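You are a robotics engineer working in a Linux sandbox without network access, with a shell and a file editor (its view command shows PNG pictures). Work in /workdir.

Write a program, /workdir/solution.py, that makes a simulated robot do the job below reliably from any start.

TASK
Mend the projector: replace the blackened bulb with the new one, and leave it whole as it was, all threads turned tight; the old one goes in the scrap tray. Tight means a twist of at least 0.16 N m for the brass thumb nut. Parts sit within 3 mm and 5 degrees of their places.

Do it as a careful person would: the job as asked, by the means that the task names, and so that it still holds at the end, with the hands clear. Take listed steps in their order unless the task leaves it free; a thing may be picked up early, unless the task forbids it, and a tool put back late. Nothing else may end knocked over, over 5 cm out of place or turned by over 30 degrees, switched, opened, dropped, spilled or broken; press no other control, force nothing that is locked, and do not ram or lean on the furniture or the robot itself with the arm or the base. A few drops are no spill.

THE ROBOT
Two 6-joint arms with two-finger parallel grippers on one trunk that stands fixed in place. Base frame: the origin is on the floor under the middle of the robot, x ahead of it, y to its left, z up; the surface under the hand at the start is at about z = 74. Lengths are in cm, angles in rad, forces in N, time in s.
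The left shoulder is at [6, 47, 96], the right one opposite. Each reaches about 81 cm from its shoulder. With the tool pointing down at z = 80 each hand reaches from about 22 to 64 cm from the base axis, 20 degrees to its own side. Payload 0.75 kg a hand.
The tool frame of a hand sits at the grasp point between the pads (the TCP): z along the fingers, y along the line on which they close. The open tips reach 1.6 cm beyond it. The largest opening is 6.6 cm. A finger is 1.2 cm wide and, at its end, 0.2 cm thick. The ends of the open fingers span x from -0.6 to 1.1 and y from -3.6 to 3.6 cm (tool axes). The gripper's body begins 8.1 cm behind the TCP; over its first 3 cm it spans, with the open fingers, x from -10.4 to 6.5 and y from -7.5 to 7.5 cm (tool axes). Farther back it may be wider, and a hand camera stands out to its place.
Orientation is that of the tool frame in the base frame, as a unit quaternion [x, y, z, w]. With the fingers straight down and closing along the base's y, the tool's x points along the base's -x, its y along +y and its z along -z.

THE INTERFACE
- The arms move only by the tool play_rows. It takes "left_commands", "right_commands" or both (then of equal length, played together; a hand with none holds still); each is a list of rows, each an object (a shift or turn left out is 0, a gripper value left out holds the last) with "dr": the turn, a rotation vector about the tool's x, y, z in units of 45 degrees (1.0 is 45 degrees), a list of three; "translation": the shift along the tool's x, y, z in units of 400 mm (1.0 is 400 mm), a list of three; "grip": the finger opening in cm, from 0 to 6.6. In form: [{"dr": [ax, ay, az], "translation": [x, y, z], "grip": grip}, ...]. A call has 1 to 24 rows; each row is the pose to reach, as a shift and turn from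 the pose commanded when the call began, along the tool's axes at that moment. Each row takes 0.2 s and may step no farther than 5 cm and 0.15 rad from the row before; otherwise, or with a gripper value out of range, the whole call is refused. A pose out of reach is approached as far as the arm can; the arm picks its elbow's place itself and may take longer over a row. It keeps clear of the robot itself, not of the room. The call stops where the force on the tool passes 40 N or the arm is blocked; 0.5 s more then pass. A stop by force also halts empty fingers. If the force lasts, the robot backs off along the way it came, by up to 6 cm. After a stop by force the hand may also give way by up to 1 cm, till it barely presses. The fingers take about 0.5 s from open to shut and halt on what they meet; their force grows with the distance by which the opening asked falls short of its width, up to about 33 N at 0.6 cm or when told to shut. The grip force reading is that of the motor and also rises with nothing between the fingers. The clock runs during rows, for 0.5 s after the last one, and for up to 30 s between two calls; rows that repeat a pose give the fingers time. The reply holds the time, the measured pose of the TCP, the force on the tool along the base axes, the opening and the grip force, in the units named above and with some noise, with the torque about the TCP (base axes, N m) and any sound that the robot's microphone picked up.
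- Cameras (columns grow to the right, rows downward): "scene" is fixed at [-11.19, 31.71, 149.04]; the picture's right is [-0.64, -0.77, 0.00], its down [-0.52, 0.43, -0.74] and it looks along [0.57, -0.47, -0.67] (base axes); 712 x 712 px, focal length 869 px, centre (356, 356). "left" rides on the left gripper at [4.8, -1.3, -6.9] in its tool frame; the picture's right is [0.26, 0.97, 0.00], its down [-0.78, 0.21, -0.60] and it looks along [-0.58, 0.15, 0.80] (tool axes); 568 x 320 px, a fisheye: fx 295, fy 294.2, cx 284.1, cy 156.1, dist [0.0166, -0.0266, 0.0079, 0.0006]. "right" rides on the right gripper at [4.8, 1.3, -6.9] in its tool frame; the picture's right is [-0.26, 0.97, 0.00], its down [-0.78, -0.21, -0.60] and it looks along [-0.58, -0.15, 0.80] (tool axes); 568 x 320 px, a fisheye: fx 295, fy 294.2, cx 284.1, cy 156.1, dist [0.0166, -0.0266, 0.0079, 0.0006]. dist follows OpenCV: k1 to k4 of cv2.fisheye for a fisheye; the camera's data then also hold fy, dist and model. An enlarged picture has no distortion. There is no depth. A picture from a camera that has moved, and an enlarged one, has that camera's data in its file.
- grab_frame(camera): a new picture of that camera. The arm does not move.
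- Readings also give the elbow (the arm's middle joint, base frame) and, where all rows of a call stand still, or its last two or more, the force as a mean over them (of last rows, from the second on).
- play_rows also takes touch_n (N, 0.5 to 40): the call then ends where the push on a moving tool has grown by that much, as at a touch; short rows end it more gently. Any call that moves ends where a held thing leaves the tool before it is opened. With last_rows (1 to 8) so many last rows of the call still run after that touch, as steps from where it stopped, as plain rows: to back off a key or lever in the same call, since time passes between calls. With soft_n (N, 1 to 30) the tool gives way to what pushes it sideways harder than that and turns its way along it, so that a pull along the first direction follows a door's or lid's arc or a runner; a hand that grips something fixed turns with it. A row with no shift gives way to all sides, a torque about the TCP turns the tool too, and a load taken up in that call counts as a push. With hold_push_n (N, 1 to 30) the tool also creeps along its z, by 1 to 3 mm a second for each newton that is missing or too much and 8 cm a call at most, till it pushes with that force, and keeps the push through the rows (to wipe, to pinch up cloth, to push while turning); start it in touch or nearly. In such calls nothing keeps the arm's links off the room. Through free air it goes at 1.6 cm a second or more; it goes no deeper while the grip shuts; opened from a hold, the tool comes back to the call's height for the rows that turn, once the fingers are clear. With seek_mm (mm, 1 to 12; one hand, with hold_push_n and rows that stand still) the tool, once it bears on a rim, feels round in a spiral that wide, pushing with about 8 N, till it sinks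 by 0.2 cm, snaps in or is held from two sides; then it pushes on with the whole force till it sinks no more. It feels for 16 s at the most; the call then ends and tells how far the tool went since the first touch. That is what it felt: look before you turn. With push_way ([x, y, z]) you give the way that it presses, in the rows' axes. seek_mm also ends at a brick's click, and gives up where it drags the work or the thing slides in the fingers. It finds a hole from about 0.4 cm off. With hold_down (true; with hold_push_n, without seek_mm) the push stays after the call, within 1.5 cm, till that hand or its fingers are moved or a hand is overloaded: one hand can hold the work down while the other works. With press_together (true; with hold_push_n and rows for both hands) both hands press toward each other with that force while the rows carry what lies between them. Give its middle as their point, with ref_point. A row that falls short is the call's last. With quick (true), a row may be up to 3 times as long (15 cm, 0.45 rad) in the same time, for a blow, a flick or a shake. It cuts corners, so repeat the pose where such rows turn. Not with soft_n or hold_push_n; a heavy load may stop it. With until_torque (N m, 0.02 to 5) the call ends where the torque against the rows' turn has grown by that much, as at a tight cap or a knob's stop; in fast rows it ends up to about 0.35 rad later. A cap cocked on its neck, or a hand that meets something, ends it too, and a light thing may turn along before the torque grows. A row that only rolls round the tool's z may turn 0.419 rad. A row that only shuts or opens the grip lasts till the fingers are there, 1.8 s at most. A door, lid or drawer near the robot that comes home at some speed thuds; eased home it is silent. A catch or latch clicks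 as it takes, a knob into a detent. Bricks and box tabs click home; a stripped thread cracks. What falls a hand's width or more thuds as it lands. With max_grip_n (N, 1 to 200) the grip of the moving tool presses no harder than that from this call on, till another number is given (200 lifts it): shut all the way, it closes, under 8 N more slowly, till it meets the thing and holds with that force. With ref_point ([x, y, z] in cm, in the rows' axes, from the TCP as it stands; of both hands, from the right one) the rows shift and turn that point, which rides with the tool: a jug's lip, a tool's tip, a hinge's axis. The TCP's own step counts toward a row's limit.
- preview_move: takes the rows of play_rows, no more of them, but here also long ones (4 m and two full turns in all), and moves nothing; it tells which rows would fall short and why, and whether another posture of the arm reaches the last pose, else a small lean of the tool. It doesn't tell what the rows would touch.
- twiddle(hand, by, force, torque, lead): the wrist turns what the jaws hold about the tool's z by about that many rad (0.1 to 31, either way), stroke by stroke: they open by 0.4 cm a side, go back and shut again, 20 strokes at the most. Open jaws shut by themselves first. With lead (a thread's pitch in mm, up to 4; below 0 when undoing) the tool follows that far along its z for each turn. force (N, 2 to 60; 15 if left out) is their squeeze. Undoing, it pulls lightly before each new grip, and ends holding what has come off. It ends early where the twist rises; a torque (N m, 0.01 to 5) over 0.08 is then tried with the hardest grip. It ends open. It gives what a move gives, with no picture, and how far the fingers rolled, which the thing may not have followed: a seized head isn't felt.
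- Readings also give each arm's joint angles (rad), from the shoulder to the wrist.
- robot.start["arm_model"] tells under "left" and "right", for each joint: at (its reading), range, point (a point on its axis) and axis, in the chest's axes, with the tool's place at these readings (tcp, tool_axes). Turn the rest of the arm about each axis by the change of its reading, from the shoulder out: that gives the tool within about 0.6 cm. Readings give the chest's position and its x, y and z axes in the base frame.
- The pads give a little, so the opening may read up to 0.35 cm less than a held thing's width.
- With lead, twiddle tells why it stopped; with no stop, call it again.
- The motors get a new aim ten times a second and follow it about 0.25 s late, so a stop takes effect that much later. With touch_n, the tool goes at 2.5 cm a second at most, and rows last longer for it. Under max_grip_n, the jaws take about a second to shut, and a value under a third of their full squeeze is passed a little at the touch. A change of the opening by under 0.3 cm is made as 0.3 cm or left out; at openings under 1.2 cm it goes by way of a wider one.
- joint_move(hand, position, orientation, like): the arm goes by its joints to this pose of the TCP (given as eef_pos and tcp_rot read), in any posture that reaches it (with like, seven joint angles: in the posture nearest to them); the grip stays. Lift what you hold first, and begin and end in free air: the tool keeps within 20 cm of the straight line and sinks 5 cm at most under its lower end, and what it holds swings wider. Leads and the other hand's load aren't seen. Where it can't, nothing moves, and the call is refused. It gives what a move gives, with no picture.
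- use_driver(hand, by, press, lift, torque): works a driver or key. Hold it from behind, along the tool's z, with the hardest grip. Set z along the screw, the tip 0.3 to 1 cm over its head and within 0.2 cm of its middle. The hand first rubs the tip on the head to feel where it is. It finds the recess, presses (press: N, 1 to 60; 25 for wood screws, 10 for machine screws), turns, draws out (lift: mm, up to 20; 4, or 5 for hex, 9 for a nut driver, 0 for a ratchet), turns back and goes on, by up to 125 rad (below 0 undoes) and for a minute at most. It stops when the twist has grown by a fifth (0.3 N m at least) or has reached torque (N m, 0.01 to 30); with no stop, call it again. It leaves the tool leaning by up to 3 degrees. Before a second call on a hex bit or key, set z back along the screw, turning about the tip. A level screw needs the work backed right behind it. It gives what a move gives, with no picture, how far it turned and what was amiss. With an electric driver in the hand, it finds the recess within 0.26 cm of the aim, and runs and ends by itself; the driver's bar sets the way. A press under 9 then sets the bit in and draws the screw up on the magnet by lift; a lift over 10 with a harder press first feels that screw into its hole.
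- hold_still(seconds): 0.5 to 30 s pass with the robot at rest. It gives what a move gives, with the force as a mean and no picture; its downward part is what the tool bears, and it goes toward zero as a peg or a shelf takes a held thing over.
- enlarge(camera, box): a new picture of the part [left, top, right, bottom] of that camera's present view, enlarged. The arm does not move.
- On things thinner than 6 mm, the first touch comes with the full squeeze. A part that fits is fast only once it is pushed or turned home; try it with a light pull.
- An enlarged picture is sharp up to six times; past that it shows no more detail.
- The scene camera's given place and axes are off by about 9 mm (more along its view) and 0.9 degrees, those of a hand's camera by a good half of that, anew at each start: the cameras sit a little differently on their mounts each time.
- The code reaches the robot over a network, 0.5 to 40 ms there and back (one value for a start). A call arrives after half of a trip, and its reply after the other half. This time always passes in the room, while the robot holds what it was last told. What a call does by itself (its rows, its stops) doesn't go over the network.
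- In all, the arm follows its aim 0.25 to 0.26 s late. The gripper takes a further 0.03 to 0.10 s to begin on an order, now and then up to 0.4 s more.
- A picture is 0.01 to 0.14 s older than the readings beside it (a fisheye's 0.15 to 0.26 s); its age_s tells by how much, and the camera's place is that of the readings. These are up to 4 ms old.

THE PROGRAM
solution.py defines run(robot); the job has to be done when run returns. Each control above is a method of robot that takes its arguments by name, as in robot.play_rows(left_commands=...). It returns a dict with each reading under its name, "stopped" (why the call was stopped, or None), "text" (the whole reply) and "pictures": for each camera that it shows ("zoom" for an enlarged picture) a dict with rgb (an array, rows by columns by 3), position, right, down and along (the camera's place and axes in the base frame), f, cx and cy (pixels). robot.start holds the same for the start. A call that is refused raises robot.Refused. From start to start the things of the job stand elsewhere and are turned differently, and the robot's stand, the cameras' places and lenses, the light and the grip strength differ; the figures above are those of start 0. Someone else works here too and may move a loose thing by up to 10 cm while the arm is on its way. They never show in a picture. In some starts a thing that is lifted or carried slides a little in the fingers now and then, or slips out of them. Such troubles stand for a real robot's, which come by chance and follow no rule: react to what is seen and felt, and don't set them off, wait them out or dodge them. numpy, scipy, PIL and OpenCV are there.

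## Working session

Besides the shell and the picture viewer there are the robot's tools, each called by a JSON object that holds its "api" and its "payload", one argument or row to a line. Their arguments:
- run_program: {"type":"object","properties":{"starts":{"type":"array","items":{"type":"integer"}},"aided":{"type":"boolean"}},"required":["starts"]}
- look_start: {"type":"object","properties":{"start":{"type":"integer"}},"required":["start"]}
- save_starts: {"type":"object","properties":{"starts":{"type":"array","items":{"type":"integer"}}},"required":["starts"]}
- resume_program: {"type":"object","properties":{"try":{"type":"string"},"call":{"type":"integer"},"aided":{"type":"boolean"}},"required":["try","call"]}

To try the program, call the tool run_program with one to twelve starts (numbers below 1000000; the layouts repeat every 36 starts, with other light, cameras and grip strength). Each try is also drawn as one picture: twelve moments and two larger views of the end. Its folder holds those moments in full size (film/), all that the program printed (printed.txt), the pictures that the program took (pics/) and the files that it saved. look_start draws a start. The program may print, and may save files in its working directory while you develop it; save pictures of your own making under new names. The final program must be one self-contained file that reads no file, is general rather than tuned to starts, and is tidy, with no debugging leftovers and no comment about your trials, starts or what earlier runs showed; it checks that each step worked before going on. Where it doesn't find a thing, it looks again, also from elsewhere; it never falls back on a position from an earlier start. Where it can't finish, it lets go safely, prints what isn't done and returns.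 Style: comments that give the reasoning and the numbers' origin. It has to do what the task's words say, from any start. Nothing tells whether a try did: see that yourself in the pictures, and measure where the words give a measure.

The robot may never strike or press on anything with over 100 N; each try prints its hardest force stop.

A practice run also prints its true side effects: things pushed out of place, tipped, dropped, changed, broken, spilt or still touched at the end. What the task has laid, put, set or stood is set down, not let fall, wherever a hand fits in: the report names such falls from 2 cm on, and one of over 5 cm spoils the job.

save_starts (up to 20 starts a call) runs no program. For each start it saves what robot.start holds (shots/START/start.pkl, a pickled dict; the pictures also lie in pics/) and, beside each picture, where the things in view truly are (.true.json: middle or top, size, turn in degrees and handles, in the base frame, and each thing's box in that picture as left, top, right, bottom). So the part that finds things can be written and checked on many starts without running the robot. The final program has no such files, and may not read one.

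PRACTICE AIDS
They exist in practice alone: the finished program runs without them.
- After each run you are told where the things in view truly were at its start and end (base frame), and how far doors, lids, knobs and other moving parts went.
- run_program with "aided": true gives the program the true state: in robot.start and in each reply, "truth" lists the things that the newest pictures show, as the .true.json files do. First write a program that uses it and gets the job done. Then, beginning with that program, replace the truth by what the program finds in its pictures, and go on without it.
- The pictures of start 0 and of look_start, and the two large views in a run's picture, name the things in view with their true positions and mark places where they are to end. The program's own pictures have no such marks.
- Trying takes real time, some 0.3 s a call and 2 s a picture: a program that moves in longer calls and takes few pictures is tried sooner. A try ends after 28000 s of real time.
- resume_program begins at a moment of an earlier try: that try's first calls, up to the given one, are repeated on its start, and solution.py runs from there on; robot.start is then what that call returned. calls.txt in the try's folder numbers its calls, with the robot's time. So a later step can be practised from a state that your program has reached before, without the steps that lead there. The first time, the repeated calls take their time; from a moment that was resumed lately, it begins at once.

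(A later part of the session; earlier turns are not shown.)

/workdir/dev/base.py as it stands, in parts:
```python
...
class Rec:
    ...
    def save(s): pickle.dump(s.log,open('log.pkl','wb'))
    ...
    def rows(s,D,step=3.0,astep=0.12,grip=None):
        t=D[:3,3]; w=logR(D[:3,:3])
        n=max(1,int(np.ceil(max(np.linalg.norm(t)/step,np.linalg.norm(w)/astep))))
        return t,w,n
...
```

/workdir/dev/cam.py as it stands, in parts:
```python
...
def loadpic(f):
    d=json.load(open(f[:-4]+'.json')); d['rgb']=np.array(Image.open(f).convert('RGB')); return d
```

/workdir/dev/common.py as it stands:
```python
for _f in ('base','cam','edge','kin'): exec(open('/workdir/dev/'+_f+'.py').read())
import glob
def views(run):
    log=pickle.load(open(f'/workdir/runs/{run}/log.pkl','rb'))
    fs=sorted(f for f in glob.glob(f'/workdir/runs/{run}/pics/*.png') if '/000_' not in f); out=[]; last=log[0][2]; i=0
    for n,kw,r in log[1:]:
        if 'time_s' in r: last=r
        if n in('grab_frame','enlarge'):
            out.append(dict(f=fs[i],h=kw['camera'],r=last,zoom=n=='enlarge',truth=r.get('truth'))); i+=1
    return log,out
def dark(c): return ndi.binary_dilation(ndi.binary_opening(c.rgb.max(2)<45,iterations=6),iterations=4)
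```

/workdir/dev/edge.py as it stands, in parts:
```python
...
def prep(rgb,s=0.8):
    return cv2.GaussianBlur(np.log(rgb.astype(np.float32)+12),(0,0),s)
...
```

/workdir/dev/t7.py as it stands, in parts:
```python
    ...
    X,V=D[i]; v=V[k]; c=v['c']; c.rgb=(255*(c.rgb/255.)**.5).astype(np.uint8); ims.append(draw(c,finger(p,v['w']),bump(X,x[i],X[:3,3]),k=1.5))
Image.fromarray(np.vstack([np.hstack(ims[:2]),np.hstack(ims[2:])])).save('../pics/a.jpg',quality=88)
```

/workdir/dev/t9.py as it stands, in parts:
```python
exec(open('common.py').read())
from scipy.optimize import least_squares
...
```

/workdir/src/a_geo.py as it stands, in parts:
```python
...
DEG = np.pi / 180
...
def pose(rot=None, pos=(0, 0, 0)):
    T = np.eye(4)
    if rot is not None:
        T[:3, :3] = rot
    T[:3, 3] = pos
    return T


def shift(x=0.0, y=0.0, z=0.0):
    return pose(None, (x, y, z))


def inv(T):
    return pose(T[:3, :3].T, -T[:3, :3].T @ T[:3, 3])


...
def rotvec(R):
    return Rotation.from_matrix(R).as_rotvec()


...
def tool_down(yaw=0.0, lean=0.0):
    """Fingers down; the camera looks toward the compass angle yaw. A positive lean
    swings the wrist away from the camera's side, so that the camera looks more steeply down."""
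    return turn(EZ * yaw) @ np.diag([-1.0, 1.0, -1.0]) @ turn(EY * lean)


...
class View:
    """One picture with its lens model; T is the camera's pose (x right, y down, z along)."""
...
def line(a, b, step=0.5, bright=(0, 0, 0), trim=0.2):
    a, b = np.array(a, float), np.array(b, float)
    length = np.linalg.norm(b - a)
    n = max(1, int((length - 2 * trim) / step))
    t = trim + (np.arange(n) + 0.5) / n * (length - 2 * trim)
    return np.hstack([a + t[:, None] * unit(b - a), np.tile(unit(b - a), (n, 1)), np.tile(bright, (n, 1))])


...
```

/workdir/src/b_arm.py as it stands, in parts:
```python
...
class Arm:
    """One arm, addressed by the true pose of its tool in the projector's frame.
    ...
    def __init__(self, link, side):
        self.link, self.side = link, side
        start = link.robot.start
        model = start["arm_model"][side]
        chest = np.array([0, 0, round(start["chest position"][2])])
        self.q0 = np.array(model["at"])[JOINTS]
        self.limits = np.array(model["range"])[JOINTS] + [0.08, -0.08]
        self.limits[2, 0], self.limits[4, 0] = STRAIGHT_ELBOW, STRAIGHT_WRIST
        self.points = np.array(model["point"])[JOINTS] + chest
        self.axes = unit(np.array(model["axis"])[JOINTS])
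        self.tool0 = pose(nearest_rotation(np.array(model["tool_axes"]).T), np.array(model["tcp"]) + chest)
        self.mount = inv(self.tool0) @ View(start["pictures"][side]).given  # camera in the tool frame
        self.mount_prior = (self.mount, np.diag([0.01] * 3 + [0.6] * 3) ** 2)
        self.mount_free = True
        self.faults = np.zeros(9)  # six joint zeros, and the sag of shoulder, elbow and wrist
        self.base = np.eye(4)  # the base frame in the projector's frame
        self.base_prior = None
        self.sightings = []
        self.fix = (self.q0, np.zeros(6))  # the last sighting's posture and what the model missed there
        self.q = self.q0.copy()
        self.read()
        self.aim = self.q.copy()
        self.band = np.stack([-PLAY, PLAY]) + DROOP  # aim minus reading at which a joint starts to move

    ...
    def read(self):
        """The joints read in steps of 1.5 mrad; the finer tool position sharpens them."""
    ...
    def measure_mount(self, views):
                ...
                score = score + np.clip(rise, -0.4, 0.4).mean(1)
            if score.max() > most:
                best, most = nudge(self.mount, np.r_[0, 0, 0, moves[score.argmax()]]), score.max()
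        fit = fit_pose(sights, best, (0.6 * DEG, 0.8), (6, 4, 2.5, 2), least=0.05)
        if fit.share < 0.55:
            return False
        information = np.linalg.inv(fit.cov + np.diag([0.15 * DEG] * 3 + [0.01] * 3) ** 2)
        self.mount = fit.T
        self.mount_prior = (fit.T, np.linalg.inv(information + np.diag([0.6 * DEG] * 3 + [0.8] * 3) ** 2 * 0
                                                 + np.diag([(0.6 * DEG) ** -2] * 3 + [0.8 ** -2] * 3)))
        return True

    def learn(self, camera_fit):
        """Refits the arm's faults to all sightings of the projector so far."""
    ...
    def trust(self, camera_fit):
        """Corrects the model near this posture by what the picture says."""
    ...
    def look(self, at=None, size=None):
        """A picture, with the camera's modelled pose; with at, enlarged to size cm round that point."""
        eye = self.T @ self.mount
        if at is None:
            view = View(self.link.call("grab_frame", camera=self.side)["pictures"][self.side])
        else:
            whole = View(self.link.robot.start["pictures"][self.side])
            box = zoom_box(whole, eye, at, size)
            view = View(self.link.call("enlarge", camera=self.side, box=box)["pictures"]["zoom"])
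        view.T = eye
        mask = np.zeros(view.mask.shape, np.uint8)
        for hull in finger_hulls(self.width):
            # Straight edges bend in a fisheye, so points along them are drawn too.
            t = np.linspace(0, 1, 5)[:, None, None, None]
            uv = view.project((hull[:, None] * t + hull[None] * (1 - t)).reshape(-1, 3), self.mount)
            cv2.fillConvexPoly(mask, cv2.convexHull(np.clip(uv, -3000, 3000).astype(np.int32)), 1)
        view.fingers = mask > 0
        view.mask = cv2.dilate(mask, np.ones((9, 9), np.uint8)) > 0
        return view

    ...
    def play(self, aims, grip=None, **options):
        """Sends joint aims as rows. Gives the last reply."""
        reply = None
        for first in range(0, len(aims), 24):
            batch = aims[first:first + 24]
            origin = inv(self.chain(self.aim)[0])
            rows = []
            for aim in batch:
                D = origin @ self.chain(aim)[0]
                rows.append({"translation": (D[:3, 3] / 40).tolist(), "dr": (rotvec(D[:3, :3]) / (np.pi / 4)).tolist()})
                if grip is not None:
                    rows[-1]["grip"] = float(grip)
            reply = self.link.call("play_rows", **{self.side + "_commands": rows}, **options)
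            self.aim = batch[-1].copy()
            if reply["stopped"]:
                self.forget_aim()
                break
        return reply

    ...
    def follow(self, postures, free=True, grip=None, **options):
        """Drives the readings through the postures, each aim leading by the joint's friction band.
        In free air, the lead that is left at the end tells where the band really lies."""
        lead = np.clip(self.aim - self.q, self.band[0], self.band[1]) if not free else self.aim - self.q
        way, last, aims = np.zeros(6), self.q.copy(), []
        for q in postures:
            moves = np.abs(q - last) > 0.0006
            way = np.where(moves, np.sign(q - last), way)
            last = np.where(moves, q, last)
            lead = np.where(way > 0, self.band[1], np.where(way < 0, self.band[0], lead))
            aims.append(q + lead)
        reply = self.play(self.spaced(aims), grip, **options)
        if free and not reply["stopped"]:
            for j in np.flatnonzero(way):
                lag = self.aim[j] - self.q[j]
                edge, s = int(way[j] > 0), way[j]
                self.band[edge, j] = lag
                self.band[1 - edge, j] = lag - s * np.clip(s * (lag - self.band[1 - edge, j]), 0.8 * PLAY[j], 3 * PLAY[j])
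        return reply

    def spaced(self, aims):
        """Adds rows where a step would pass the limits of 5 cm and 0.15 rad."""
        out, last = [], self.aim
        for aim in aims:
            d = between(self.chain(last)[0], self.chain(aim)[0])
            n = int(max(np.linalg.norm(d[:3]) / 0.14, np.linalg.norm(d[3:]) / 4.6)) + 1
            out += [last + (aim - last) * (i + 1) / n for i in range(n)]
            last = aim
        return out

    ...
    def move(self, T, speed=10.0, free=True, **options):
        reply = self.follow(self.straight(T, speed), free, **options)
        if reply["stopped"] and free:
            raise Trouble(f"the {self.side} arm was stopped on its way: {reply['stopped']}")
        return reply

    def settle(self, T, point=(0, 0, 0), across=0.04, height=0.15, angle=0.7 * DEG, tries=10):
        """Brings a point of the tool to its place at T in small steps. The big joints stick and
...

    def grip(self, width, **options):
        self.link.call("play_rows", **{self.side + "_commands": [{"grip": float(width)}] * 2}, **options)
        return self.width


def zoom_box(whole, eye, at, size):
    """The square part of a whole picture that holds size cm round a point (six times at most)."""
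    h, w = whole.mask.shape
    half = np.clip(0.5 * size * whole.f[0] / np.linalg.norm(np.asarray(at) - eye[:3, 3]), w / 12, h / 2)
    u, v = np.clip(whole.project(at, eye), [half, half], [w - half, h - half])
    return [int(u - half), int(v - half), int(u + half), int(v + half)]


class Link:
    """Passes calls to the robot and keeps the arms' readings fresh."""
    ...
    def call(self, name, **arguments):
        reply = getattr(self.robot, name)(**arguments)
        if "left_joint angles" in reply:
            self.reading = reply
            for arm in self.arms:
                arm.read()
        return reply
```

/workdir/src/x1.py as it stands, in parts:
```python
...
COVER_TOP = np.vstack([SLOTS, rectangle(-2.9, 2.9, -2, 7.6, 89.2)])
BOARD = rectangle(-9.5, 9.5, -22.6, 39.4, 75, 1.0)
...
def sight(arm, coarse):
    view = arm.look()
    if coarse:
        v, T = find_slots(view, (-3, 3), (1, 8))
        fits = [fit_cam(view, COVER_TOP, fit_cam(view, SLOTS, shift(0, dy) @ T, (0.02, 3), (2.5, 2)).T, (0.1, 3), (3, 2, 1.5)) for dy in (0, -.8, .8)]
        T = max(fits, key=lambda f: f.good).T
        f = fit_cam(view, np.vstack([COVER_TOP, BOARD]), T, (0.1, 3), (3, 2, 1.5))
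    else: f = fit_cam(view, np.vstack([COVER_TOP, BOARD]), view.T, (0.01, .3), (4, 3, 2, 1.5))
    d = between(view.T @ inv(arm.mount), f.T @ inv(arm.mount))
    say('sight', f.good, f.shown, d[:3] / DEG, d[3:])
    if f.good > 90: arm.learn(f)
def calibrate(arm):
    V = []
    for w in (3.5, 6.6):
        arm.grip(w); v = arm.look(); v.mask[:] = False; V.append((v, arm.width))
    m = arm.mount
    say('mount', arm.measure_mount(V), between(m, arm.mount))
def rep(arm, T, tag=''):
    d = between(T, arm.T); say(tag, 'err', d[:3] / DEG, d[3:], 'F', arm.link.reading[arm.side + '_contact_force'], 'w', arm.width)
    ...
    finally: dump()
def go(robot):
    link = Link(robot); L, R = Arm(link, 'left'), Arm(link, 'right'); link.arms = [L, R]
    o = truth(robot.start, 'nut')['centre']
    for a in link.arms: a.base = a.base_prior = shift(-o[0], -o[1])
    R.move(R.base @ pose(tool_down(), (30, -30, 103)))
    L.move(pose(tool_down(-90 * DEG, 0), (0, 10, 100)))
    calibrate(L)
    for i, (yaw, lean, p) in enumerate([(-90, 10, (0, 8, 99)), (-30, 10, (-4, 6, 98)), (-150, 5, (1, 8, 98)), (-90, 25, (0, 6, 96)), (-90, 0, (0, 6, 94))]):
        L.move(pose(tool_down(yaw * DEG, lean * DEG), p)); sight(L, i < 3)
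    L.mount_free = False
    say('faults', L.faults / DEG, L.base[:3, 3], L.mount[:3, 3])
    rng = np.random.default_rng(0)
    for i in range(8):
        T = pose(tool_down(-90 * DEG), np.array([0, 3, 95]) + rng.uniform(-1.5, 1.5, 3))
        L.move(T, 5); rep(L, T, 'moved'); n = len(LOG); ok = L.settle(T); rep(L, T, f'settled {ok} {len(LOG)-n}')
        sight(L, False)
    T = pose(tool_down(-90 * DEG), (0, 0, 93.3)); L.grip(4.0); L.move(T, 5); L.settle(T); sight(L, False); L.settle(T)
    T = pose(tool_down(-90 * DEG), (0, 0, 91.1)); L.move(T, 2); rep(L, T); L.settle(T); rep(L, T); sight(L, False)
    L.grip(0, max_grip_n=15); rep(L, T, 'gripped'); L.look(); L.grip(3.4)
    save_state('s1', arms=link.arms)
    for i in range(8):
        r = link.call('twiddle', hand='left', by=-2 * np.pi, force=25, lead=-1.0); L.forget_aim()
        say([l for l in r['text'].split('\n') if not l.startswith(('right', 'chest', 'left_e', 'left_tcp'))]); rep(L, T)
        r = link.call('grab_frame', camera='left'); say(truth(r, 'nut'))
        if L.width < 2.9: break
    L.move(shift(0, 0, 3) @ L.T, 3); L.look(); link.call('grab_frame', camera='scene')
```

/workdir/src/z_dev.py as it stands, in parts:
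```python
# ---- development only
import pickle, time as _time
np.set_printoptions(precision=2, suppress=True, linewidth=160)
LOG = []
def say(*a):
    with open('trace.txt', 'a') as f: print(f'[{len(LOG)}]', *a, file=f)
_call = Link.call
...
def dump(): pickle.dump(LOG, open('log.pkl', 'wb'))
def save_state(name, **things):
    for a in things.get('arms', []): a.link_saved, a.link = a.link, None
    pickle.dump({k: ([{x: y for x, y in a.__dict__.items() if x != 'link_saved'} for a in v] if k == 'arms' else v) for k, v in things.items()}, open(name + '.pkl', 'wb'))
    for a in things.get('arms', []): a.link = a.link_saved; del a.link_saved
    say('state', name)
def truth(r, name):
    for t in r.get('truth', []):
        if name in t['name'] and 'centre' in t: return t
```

View /workdir/pics/a.jpg

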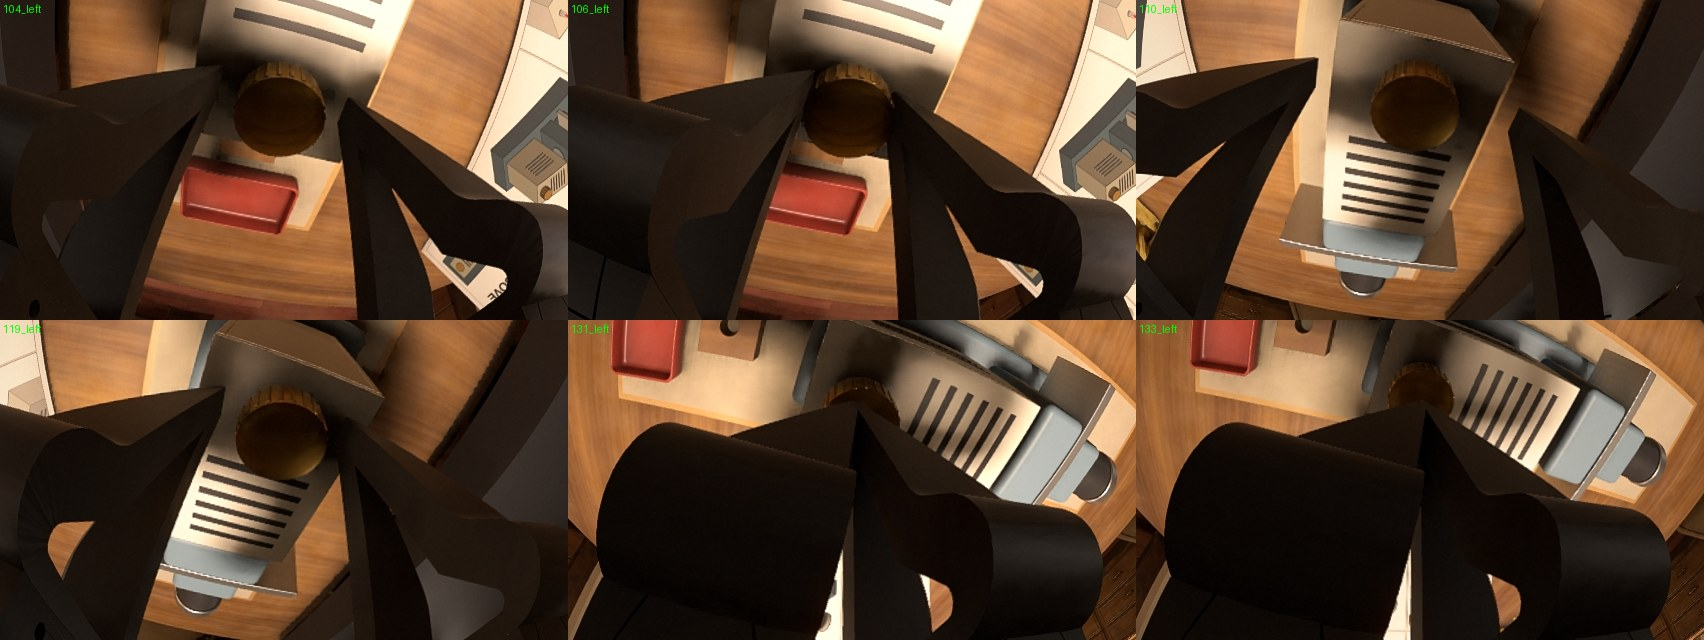

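```bash
cd /workdir/dev
cat > t10.py <<'E'
import pickle,numpy as np
np.set_printoptions(precision=1,suppress=True,linewidth=160)
L=pickle.load(open('../runs/007_start0/log.pkl','rb'))
for i in list(range(30,40))+list(range(48,58)):
    a,b=L[i-1][2]['est']['left'],L[i][2]['est']['left']; nx=L[i+1][2]['est']['left']
    print(i,'daim',(nx['aim']-b['aim'])*1e3,'dq',(b['q']-a['q'])*1e3,'lag',(nx['aim']-b['q'])*1e3,b['T'][:3,3].round(2).tolist())
E
python3 t10.py
cat > t11.py <<'E'
exec(open('common.py').read())
out=[v for v in pickle.load(open('t4.pkl','rb')) if v['n']>150]
print(len(out))
G=[]
for v in out:
    c=Cam(loadpic(v['f'])); c.T=v['T']; L=prep(c.rgb,0.7); gx=cv2.Sobel(L,-1,1,0)/8; gy=cv2.Sobel(L,-1,0,1)/8
    G.append((c,gx,gy,dark(c)))
def tomo(axis,ts,ra,rb,res=0.04):
    A,B=np.meshgrid(np.arange(*ra,res),np.arange(*rb,res)); S=np.zeros(A.shape); N=np.zeros(A.shape)
    o=[i for i in range(3) if i!=axis]
    for c,gx,gy,m in G:
        for t in ts:
            P=np.zeros(A.shape+(3,)); P[...,axis]=t; P[...,o[0]]=A; P[...,o[1]]=B
            u=c.px(P); d=c.px(P+np.eye(3)[axis]*.05)-u; d/=np.linalg.norm(d,axis=-1,keepdims=True)
            u=u.astype(np.float32); f=lambda I:cv2.remap(I,u[...,0],u[...,1],cv2.INTER_LINEAR)
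            g=np.linalg.norm(f(gx)*d[...,1:]-f(gy)*d[...,:1],axis=-1); ok=f((~m).astype(np.float32))
            S+=np.minimum(g,.08)*ok; N+=ok
    I=S/(N+10); I=np.clip((I-np.percentile(I,30))/(I.max()-np.percentile(I,30)),0,1)
    im=np.repeat((I*255).astype(np.uint8)[::-1,:,None],3,2).copy()
    for a in range(int(np.ceil(ra[0])),int(ra[1])+1):
        x=int((a-ra[0])/res); cv2.line(im,(x,0),(x,6),(0,255,0)); cv2.putText(im,str(a),(x-6,18),0,.35,(0,255,0))
    for b in range(int(np.ceil(rb[0])),int(rb[1])+1):
        y=len(im)-1-int((b-rb[0])/res); cv2.line(im,(0,y),(6,y),(0,255,0)); cv2.putText(im,str(b),(8,y+3),0,.35,(0,255,0))
    return im
a=tomo(0,[-2,-1,0,1,2],(-14,26),(73.5,92)); b=tomo(1,[-1,1,3,5,7],(-11,11),(73.5,92)); c=tomo(1,[10,11,12,13,14,16],(-9,9),(73.5,92))
Image.fromarray(np.vstack([a,np.hstack([b,c])[:,:a.shape[1]]])).save('../pics/a.jpg',quality=90)
E
python3 t11.py
```

```text
30 daim [ 0.   0.   0.   6.9 -9.7 -3.2] dq [ 0.3  5.  -7.7 -1.5 -1.2 -4.7] lag [-3.1  3.1 -2.6  6.9 -5.8 -3.8] [0.43, 3.6, 95.06]
31 daim [  0.  -29.6   0.    1.6  15.4   5.1] dq [-0.7 -2.6 -3.6  2.  13.3 -0.3] lag [ -2.4 -24.    1.1   6.4  -3.7   1.6] [0.32, 3.74, 95.29]
32 daim [  0.    0.   14.7   1.3 -11.    0.6] dq [  0.   -2.2   8.5  -0.2 -10.7   0.1] lag [ -2.4 -21.8   7.3   7.9  -4.    2.2] [0.33, 3.73, 95.15]
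33 daim [ 0.   0.   0.   1.4 -1.3  0.6] dq [-0.   0.1 -0.1  5.4  0.2  5. ] lag [ -2.4 -21.8   7.4   4.   -5.4  -2.3] [0.24, 3.66, 95.15]
34 daim [ 0.   0.   0.  -8.9 -1.3 -5.2] dq [ 0.   0.   0.5 -5.5 -4.8 -2. ] lag [ -2.5 -21.9   6.9   0.5  -1.9  -5.5] [0.38, 3.67, 95.13]
35 daim [ 0.   0.   0.   5.   6.1 -2. ] dq [-0.  -3.8  6.7 -0.   0.3 -7.4] lag [ -2.5 -18.1   0.1   5.6   3.9  -0.1] [0.28, 3.79, 95.12]
36 daim [  0.    0.    0.    1.6 -10.9   7.5] dq [-0.  -0.1  0.1  0.  -2.2  7.4] lag [ -2.4 -17.9   0.1   7.1  -4.8  -0. ] [0.31, 3.76, 95.13]
37 daim [ 0.   0.   0.   1.6 -2.9 -5.2] dq [ 0.2 -0.1 -0.1  5.2 -2.6 -2.3] lag [ -2.7 -17.8   0.2   3.5  -5.1  -2.9] [0.25, 3.64, 95.14]
38 daim [ 0.   0.   0.  -7.1 -0.2  0.2] dq [-0.1  0.2  0.4 -6.8 -3.8  0.2] lag [ -2.5 -18.   -0.1   3.2  -1.5  -2.9] [0.4, 3.68, 95.12]
39 daim [ 0.   0.   0.   5.4  8.5 -0.2] dq [-0.4 -0.3  0.   1.6  9.  -0.2] lag [ -2.1 -17.7  -0.2   7.   -2.   -2.8] [0.28, 3.81, 95.13]
48 daim [ 3.  -2.6 11.5 -2.3 -1.7 -5.6] dq [  5.6  -8.4  20.6  -6.6 -10.3  -0.1] lag [  1.5 -23.1  11.8   3.1  -4.6  -7. ] [-1.03, 4.1, 95.15]
49 daim [-5.6  0.   0.   6.4 -2.2 -1.9] dq [ 0.1 -0.1 -0.  -0.1  0.  -5.2] lag [ -4.2 -23.   11.9   9.5  -6.8  -3.7] [-1.04, 4.1, 95.16]
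50 daim [-2.4  0.   0.   3.7 -2.1  5.6] dq [-1.9  0.1 -0.   6.4 -0.3  0. ] lag [ -4.6 -23.   11.9   6.8  -8.7   1.8] [-1.06, 4.07, 95.15]
51 daim [ 0.   0.   0.  -7.6 -1.8  3. ] dq [-3.7 -2.2  3.2  0.6 -8.5  0.5] lag [ -0.9 -20.9   8.8  -1.3  -2.1   4.3] [-0.87, 4.11, 95.17]
52 daim [ 5.   0.   0.  -2.1  6.1  1.4] dq [ 1.6 -2.3  4.6 -4.1  0.2  2.4] lag [  2.5 -18.6   4.2   0.7   3.8   3.3] [-0.94, 4.2, 95.14]
53 daim [  0.   27.7 -11.8  10.9   6.1  -9.1] dq [ 0.   2.5 -0.8  3.4  4.3 -3.5] lag [ 2.5  6.5 -6.8  8.3  5.5 -2.4] [-1.03, 4.21, 95.04]
54 daim [ 0.   3.2 -7.9  1.4  3.2  6.6] dq [ 0.7  4.2 -6.5  1.8  3.1  0.1] lag [ 1.8  5.6 -8.3  7.9  5.6  4.1] [-1.03, 4.1, 95.03]
55 daim [ 0.   0.  -3.1 -9.2  2.   1.7] dq [ 0.   0.2 -2.1 -1.4  3.5  0. ] lag [ 1.8  5.4 -9.3  0.1  4.1  5.8] [-1.02, 4.13, 95.08]
56 daim [ 0.   0.   0.  -0.7 -8.9  1.7] dq [ 1.1  1.6 -5.1 -3.2  1.4 10.7] lag [ 0.7  3.8 -4.2  2.7 -6.2 -3.3] [-0.95, 4.06, 95.16]
57 daim [ 0.   0.   0.  -0.1 12.3 -9.5] dq [ 1.2  0.   0.  -0.4  0.1 -1.9] lag [ -0.5   3.8  -4.2   3.    6.  -10.9] [-0.99, 4.03, 95.16]
80
```

View /workdir/pics/a.jpg

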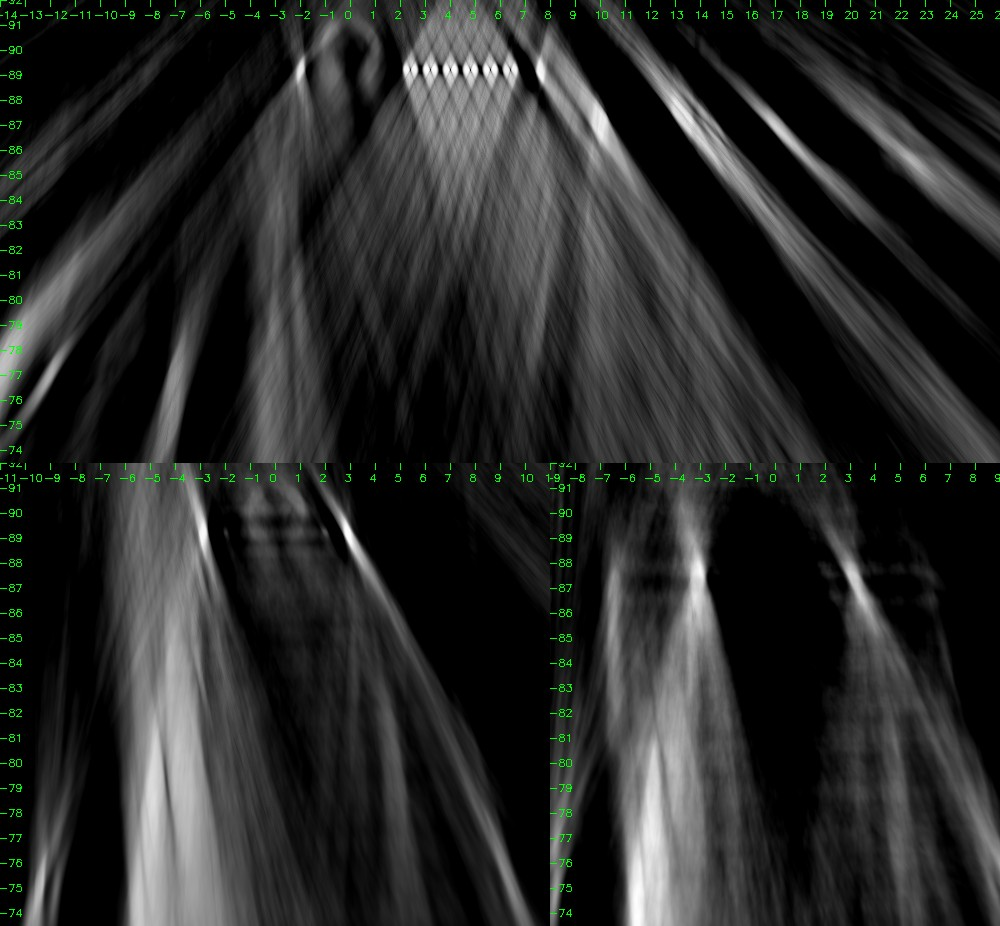

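```bash
cd /workdir/src && python3 - <<'E'
s=open('b_arm.py').read()
s=s.replace('''        self.mount = inv(self.tool0) @ View(start["pictures"][side]).given  # camera in the tool frame
''','''        self.lens = View(start["pictures"][side])
        self.mount = inv(self.tool0) @ self.lens.given  # camera in the tool frame
''')
s=s.replace('''            whole = View(self.link.robot.start["pictures"][self.side])
            box = zoom_box(whole, eye, at, size)
''','''            box = zoom_box(self.lens, eye, at, size)
''')
s=s.replace('''information + np.diag([0.6 * DEG] * 3 + [0.8] * 3) ** 2 * 0
                                                 + np.diag([(0.6 * DEG) ** -2] * 3 + [0.8 ** -2] * 3)))''','''information + np.diag([(0.6 * DEG) ** -2] * 3 + [0.8 ** -2] * 3)))''')
s=s.replace('''        reply = self.play(self.spaced(aims), grip, **options)
''','''        if free:
            # A joint left at the edge of its band creeps on, so those that are to rest are eased off.
            middle, half = self.band.mean(0), 0.25 * (self.band[1] - self.band[0])
            eased = np.where(way == 0, np.clip(lead, middle - half, middle + half) - lead, 0)
            aims = [aim + eased for aim in aims]
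        reply = self.play(self.spaced(aims), grip, **options)
''')
s=s.replace('''            n = int(max(np.linalg.norm(d[:3]) / 0.14, np.linalg.norm(d[3:]) / 4.6)) + 1
''','''            most = 0.41 if np.abs(aim - last)[:5].max() < 1e-9 else 0.14  # a plain roll may be faster
            n = int(max(np.linalg.norm(d[:3]) / most, np.linalg.norm(d[3:]) / 4.6)) + 1
''')
s=s.replace('''    def grip(self, width, **options):''','''    def roll(self, angle, step=0.4, grip=None, **options):
        """Turns only the last joint, to the given reading."""
        n = int(abs(angle - self.aim[5]) / step) + 1
        aims = [np.r_[self.aim[:5], a] for a in np.linspace(self.aim[5], angle, n + 1)[1:]]
        return self.play(aims, grip, **options)

    def grip(self, width, **options):''')
s=s.replace('''                rows.append({"translation": (D[:3, 3] / 40).tolist(), "dr": (rotvec(D[:3, :3]) / (np.pi / 4)).tolist()})
''','''                rows.append({"translation": (D[:3, 3] / 40).tolist(), "dr": (rotvec(D[:3, :3]) / (np.pi / 4)).tolist()})
''')
s=s.replace('''        self.lens = View''','''        # The tool's z is the last joint's axis; rounding in the model must not make a roll wobble.
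        self.axes[5] = self.tool0[:3, 2] * np.sign(self.axes[5] @ self.tool0[:3, 2])
        self.points[5] = self.tool0[:3, 3]
        self.lens = View''')
open('b_arm.py','w').write(s)
s=open('z_dev.py').read()
i=s.index('def save_state'); j=s.index('def truth')
s=s[:i]+'''def save_state(name, obj):
    link = obj['link'] if isinstance(obj, dict) else obj.link
    robot, reading, link.robot, link.reading = link.robot, link.reading, None, None
    import io, zlib
    class P(pickle.Pickler):
        def persistent_id(self, o):
            if isinstance(o, type) and globals().get(o.__name__) is o: return o.__name__
            if isinstance(o, np.ndarray) and o.size > 50000: return (o.shape, o.dtype.str)
    f = io.BytesIO(); P(f).dump(obj); open(f'{name}_{len(LOG) + OFFSET[0]}.state', 'wb').write(zlib.compress(f.getvalue()))
    link.robot, link.reading = robot, reading
    say('state', name)
OFFSET = [0]
def load_state(robot, blob, n):
    import io, zlib, base64
    class U(pickle.Unpickler):
        def persistent_load(self, p): return globals()[p] if isinstance(p, str) else np.zeros(p[0], p[1])
    obj = U(io.BytesIO(zlib.decompress(base64.b64decode(blob)))).load()
    link = obj['link'] if isinstance(obj, dict) else obj.link
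    link.robot = robot; link.reading = robot.start; OFFSET[0] = n
    return obj
'''+s[j:]
s=s.replace("print(f'[{len(LOG)}]'","print(f'[{len(LOG) + OFFSET[0]}]'")
s=s.replace("import pickle, time as _time","import pickle, time as _time, copyreg")
s=s.replace('''        def persistent_id(self, o):
''','''        def reducer_override(self, o):
            if globals().get(type(o).__name__) is type(o) and not isinstance(o, type): return (copyreg._reconstructor, (type(o), object, None), o.__dict__)
            return NotImplemented
        def persistent_id(self, o):
''')
open('z_dev.py','w').write(s)
s=open('x1.py').read()
open('x0.py','w').write(s[:s.index('def go(robot)')].replace("np.vstack([COVER_TOP, BOARD]), view.T, (0.01, .3)","COVER_TOP, view.T, (0.005, .3)").replace("if f.good > 90: arm.learn(f)","if coarse is not None and f.good > 90: arm.learn(f)\n    elif f.good > 25: arm.trust(f)"))
E
cat > x2.py <<'E'
def go(robot):
    link = Link(robot); L, R = Arm(link, 'left'), Arm(link, 'right'); link.arms = [L, R]
    o = truth(robot.start, 'nut')['centre']
    for a in link.arms: a.base = a.base_prior = shift(-o[0], -o[1])
    R.move(R.base @ pose(tool_down(), (30, -30, 103)))
    L.move(pose(tool_down(-90 * DEG, 0), (0, 10, 100)))
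    calibrate(L)
    for i, (yaw, lean, p) in enumerate([(-90, 10, (0, 8, 99)), (-30, 10, (-4, 6, 98)), (-150, 5, (1, 8, 98)), (-90, 25, (0, 6, 96)), (-90, 0, (0, 6, 94))]):
        L.move(pose(tool_down(yaw * DEG, lean * DEG), p)); sight(L, True)
    L.mount_free = False
    T = pose(tool_down(-90 * DEG), (0, 0, 93.3)); L.move(T, 5); L.roll(-2.95)
    say(L.q, L.axes[5])
    z = 91.05
    for i in range(14):
        T = pose(tool_down(np.arctan2(-L.T[1, 0], -L.T[0, 0])), (0, 0, z))
        L.move(T, 2); sight(L, None); L.settle(T); rep(L, T)
        L.grip(0, max_grip_n=25 if i == 0 else 12); w = L.width
        T1 = L.T
        if i > 0: L.move(shift(0, 0, 0.5) @ T1, 2, free=False); rep(L, T1, 'pull')
        r = L.roll(2.95); say('rolled', L.T[:3, 3] - T1[:3, 3], r['left_wrist_torque'], r['left_contact_force'], w, L.width, r['time_s'])
        r = link.call('grab_frame', camera='left'); say(truth(r, 'nut'))
        if L.T[2, 3] - T1[2, 3] > 0.35:
            L.move(shift(0, 0, 1.0) @ T1, 2, free=False); rep(L, T1, 'pull2')
            if L.T[2, 3] - T1[2, 3] > 0.7 and L.width > 2: break
        L.grip(4.2); L.roll(-2.95); z += 0.094
    else: return
    save_state('nut', dict(link=link))
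    L.move(shift(0, 0, 4) @ L.T, 3); L.look(); link.call('grab_frame', camera='scene')
    L.move(pose(tool_down(0), (0, 8, 99))); L.look(); L.move(pose(tool_down(0), (-5, 36, 99))); L.move(pose(tool_down(0), (-5, 36, 79))); L.look()
    T = pose(tool_down(0), (-5, 36, 76.6)); L.move(T, 2, free=False); rep(L, T); L.grip(4); L.move(shift(0, 0, 4) @ T, 4)
    r = link.call('grab_frame', camera='left'); say(truth(r, 'nut'))
    L.move(pose(tool_down(0), (-5, 36, 99)), grip=6.6)
    L.move(pose(tool_down(-90 * DEG, 10 * DEG), (0, 4, 96))); sight(L, None); L.look((0, 0, 89.5), 4)
    T = pose(tool_down(-90 * DEG), (0, 2.8, 92)); L.move(T, 4); sight(L, None); L.settle(T)
    T = pose(tool_down(-90 * DEG), (0, 2.8, 88.7)); L.move(T, 2, free=False); rep(L, T); sight(L, None); L.settle(T)
    L.grip(0, max_grip_n=25); rep(L, T, 'gripped'); L.look()
    save_state('cover', dict(link=link))
    for h in (1.5, 5, 11):
        L.move(shift(0, 0, h) @ T, 3, free=False); rep(L, shift(0, 0, h) @ T, 'lift'); r = link.call('grab_frame', camera='left'); say(truth(r, 'cover'))
    link.call('grab_frame', camera='scene')
    L.move(pose(tool_down(-90 * DEG), (5, 31, 101.5)), 8); T = pose(tool_down(-90 * DEG), (5, 31, 84.1)); L.move(shift(0, 0, 2) @ T, 8); L.move(T, 2, free=False); rep(L, T)
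    L.grip(6.6); L.move(shift(0, 0, 4) @ T, 3); r = link.call('grab_frame', camera='left'); say(r['truth'])
    L.move(pose(tool_down(-90 * DEG), (5, 31, 100)))
    L.move(pose(tool_down(-90 * DEG, 15 * DEG), (0, 6, 97)))
    save_state('open', dict(link=link))
    r = link.call('grab_frame', camera='left'); say(r['truth'])
    r = link.call('grab_frame', camera='scene'); say(r['truth'])
E
cat a_geo.py b_arm.py z_dev.py x0.py x2.py > ../solution.py
```

```text
(no output)
```

{"api": "run_program", "payload": {
  "starts": [0],
  "aided": true
}}

```text
start 0: the program crashed; ended at 52 s after 33 calls; force stops 0; side effects: cover nut is still touched; picture: runs/008_start0/film.png
truly, at the start (base frame, cm): louvred cover middle [36.7, 7.9, 84.3], turned -90.0 degrees; new bulb middle [32.1, -2.3, 76.3], turned -43.0 degrees; brass thumb nut middle [36.7, 5.1, 89.9], turned -90.0 degrees; scrap tray top [36.7, -12.8, 75.4], turned -90.0 degrees; projector middle [36.7, 14.9, 82.6], turned -90.0 degrees; scrap tray middle [36.7, -12.8, 76.1], turned -90.0 degrees; short lap board middle [36.7, 13.5, 75.4], turned -90.0 degrees; projector leaflet middle [69.8, 3.4, 87.3], turned -78.0 degrees
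truly, at the end (base frame, cm): louvred cover middle [36.7, 7.9, 84.3], turned -91.0 degrees; new bulb middle [32.1, -2.3, 76.3], turned -43.0 degrees; brass thumb nut middle [36.7, 5.1, 90.1], turned -145.0 degrees; scrap tray top [36.7, -12.8, 75.4], turned -90.0 degrees; projector middle [36.7, 14.9, 82.6], turned -90.0 degrees; short lap board middle [36.7, 13.5, 75.4], turned -90.0 degrees; scrap tray middle [36.7, -12.8, 76.1], turned -90.0 degrees; projector leaflet middle [69.8, 3.4, 87.3], turned -78.0 degrees
Traceback (most recent call last):
  File "solution.py", line 715, in run
    try: go(robot)
         ~~^^^^^^^
  File "solution.py", line 739, in go
    L.move(shift(0, 0, 1.0) @ T1, 2, free=False); rep(L, T1, 'pull2')
    ~~~~~~^^^^^^^^^^^^^^^^^^^^^^^^^^^^^^^^^^^^^^
  File "solution.py", line 559, in move
    reply = self.follow(self.straight(T, speed), free, **options)
                        ~~~~~~~~~~~~~^^^^^^^^^^
  File "solution.py", line 554, in straight
    raise Trouble(f"the {self.side} arm cannot reach {np.round(T[:3, 3], 1)}")
<run_path>.Trouble: the left arm cannot reach [ 0.  -0.2 92.3]
```

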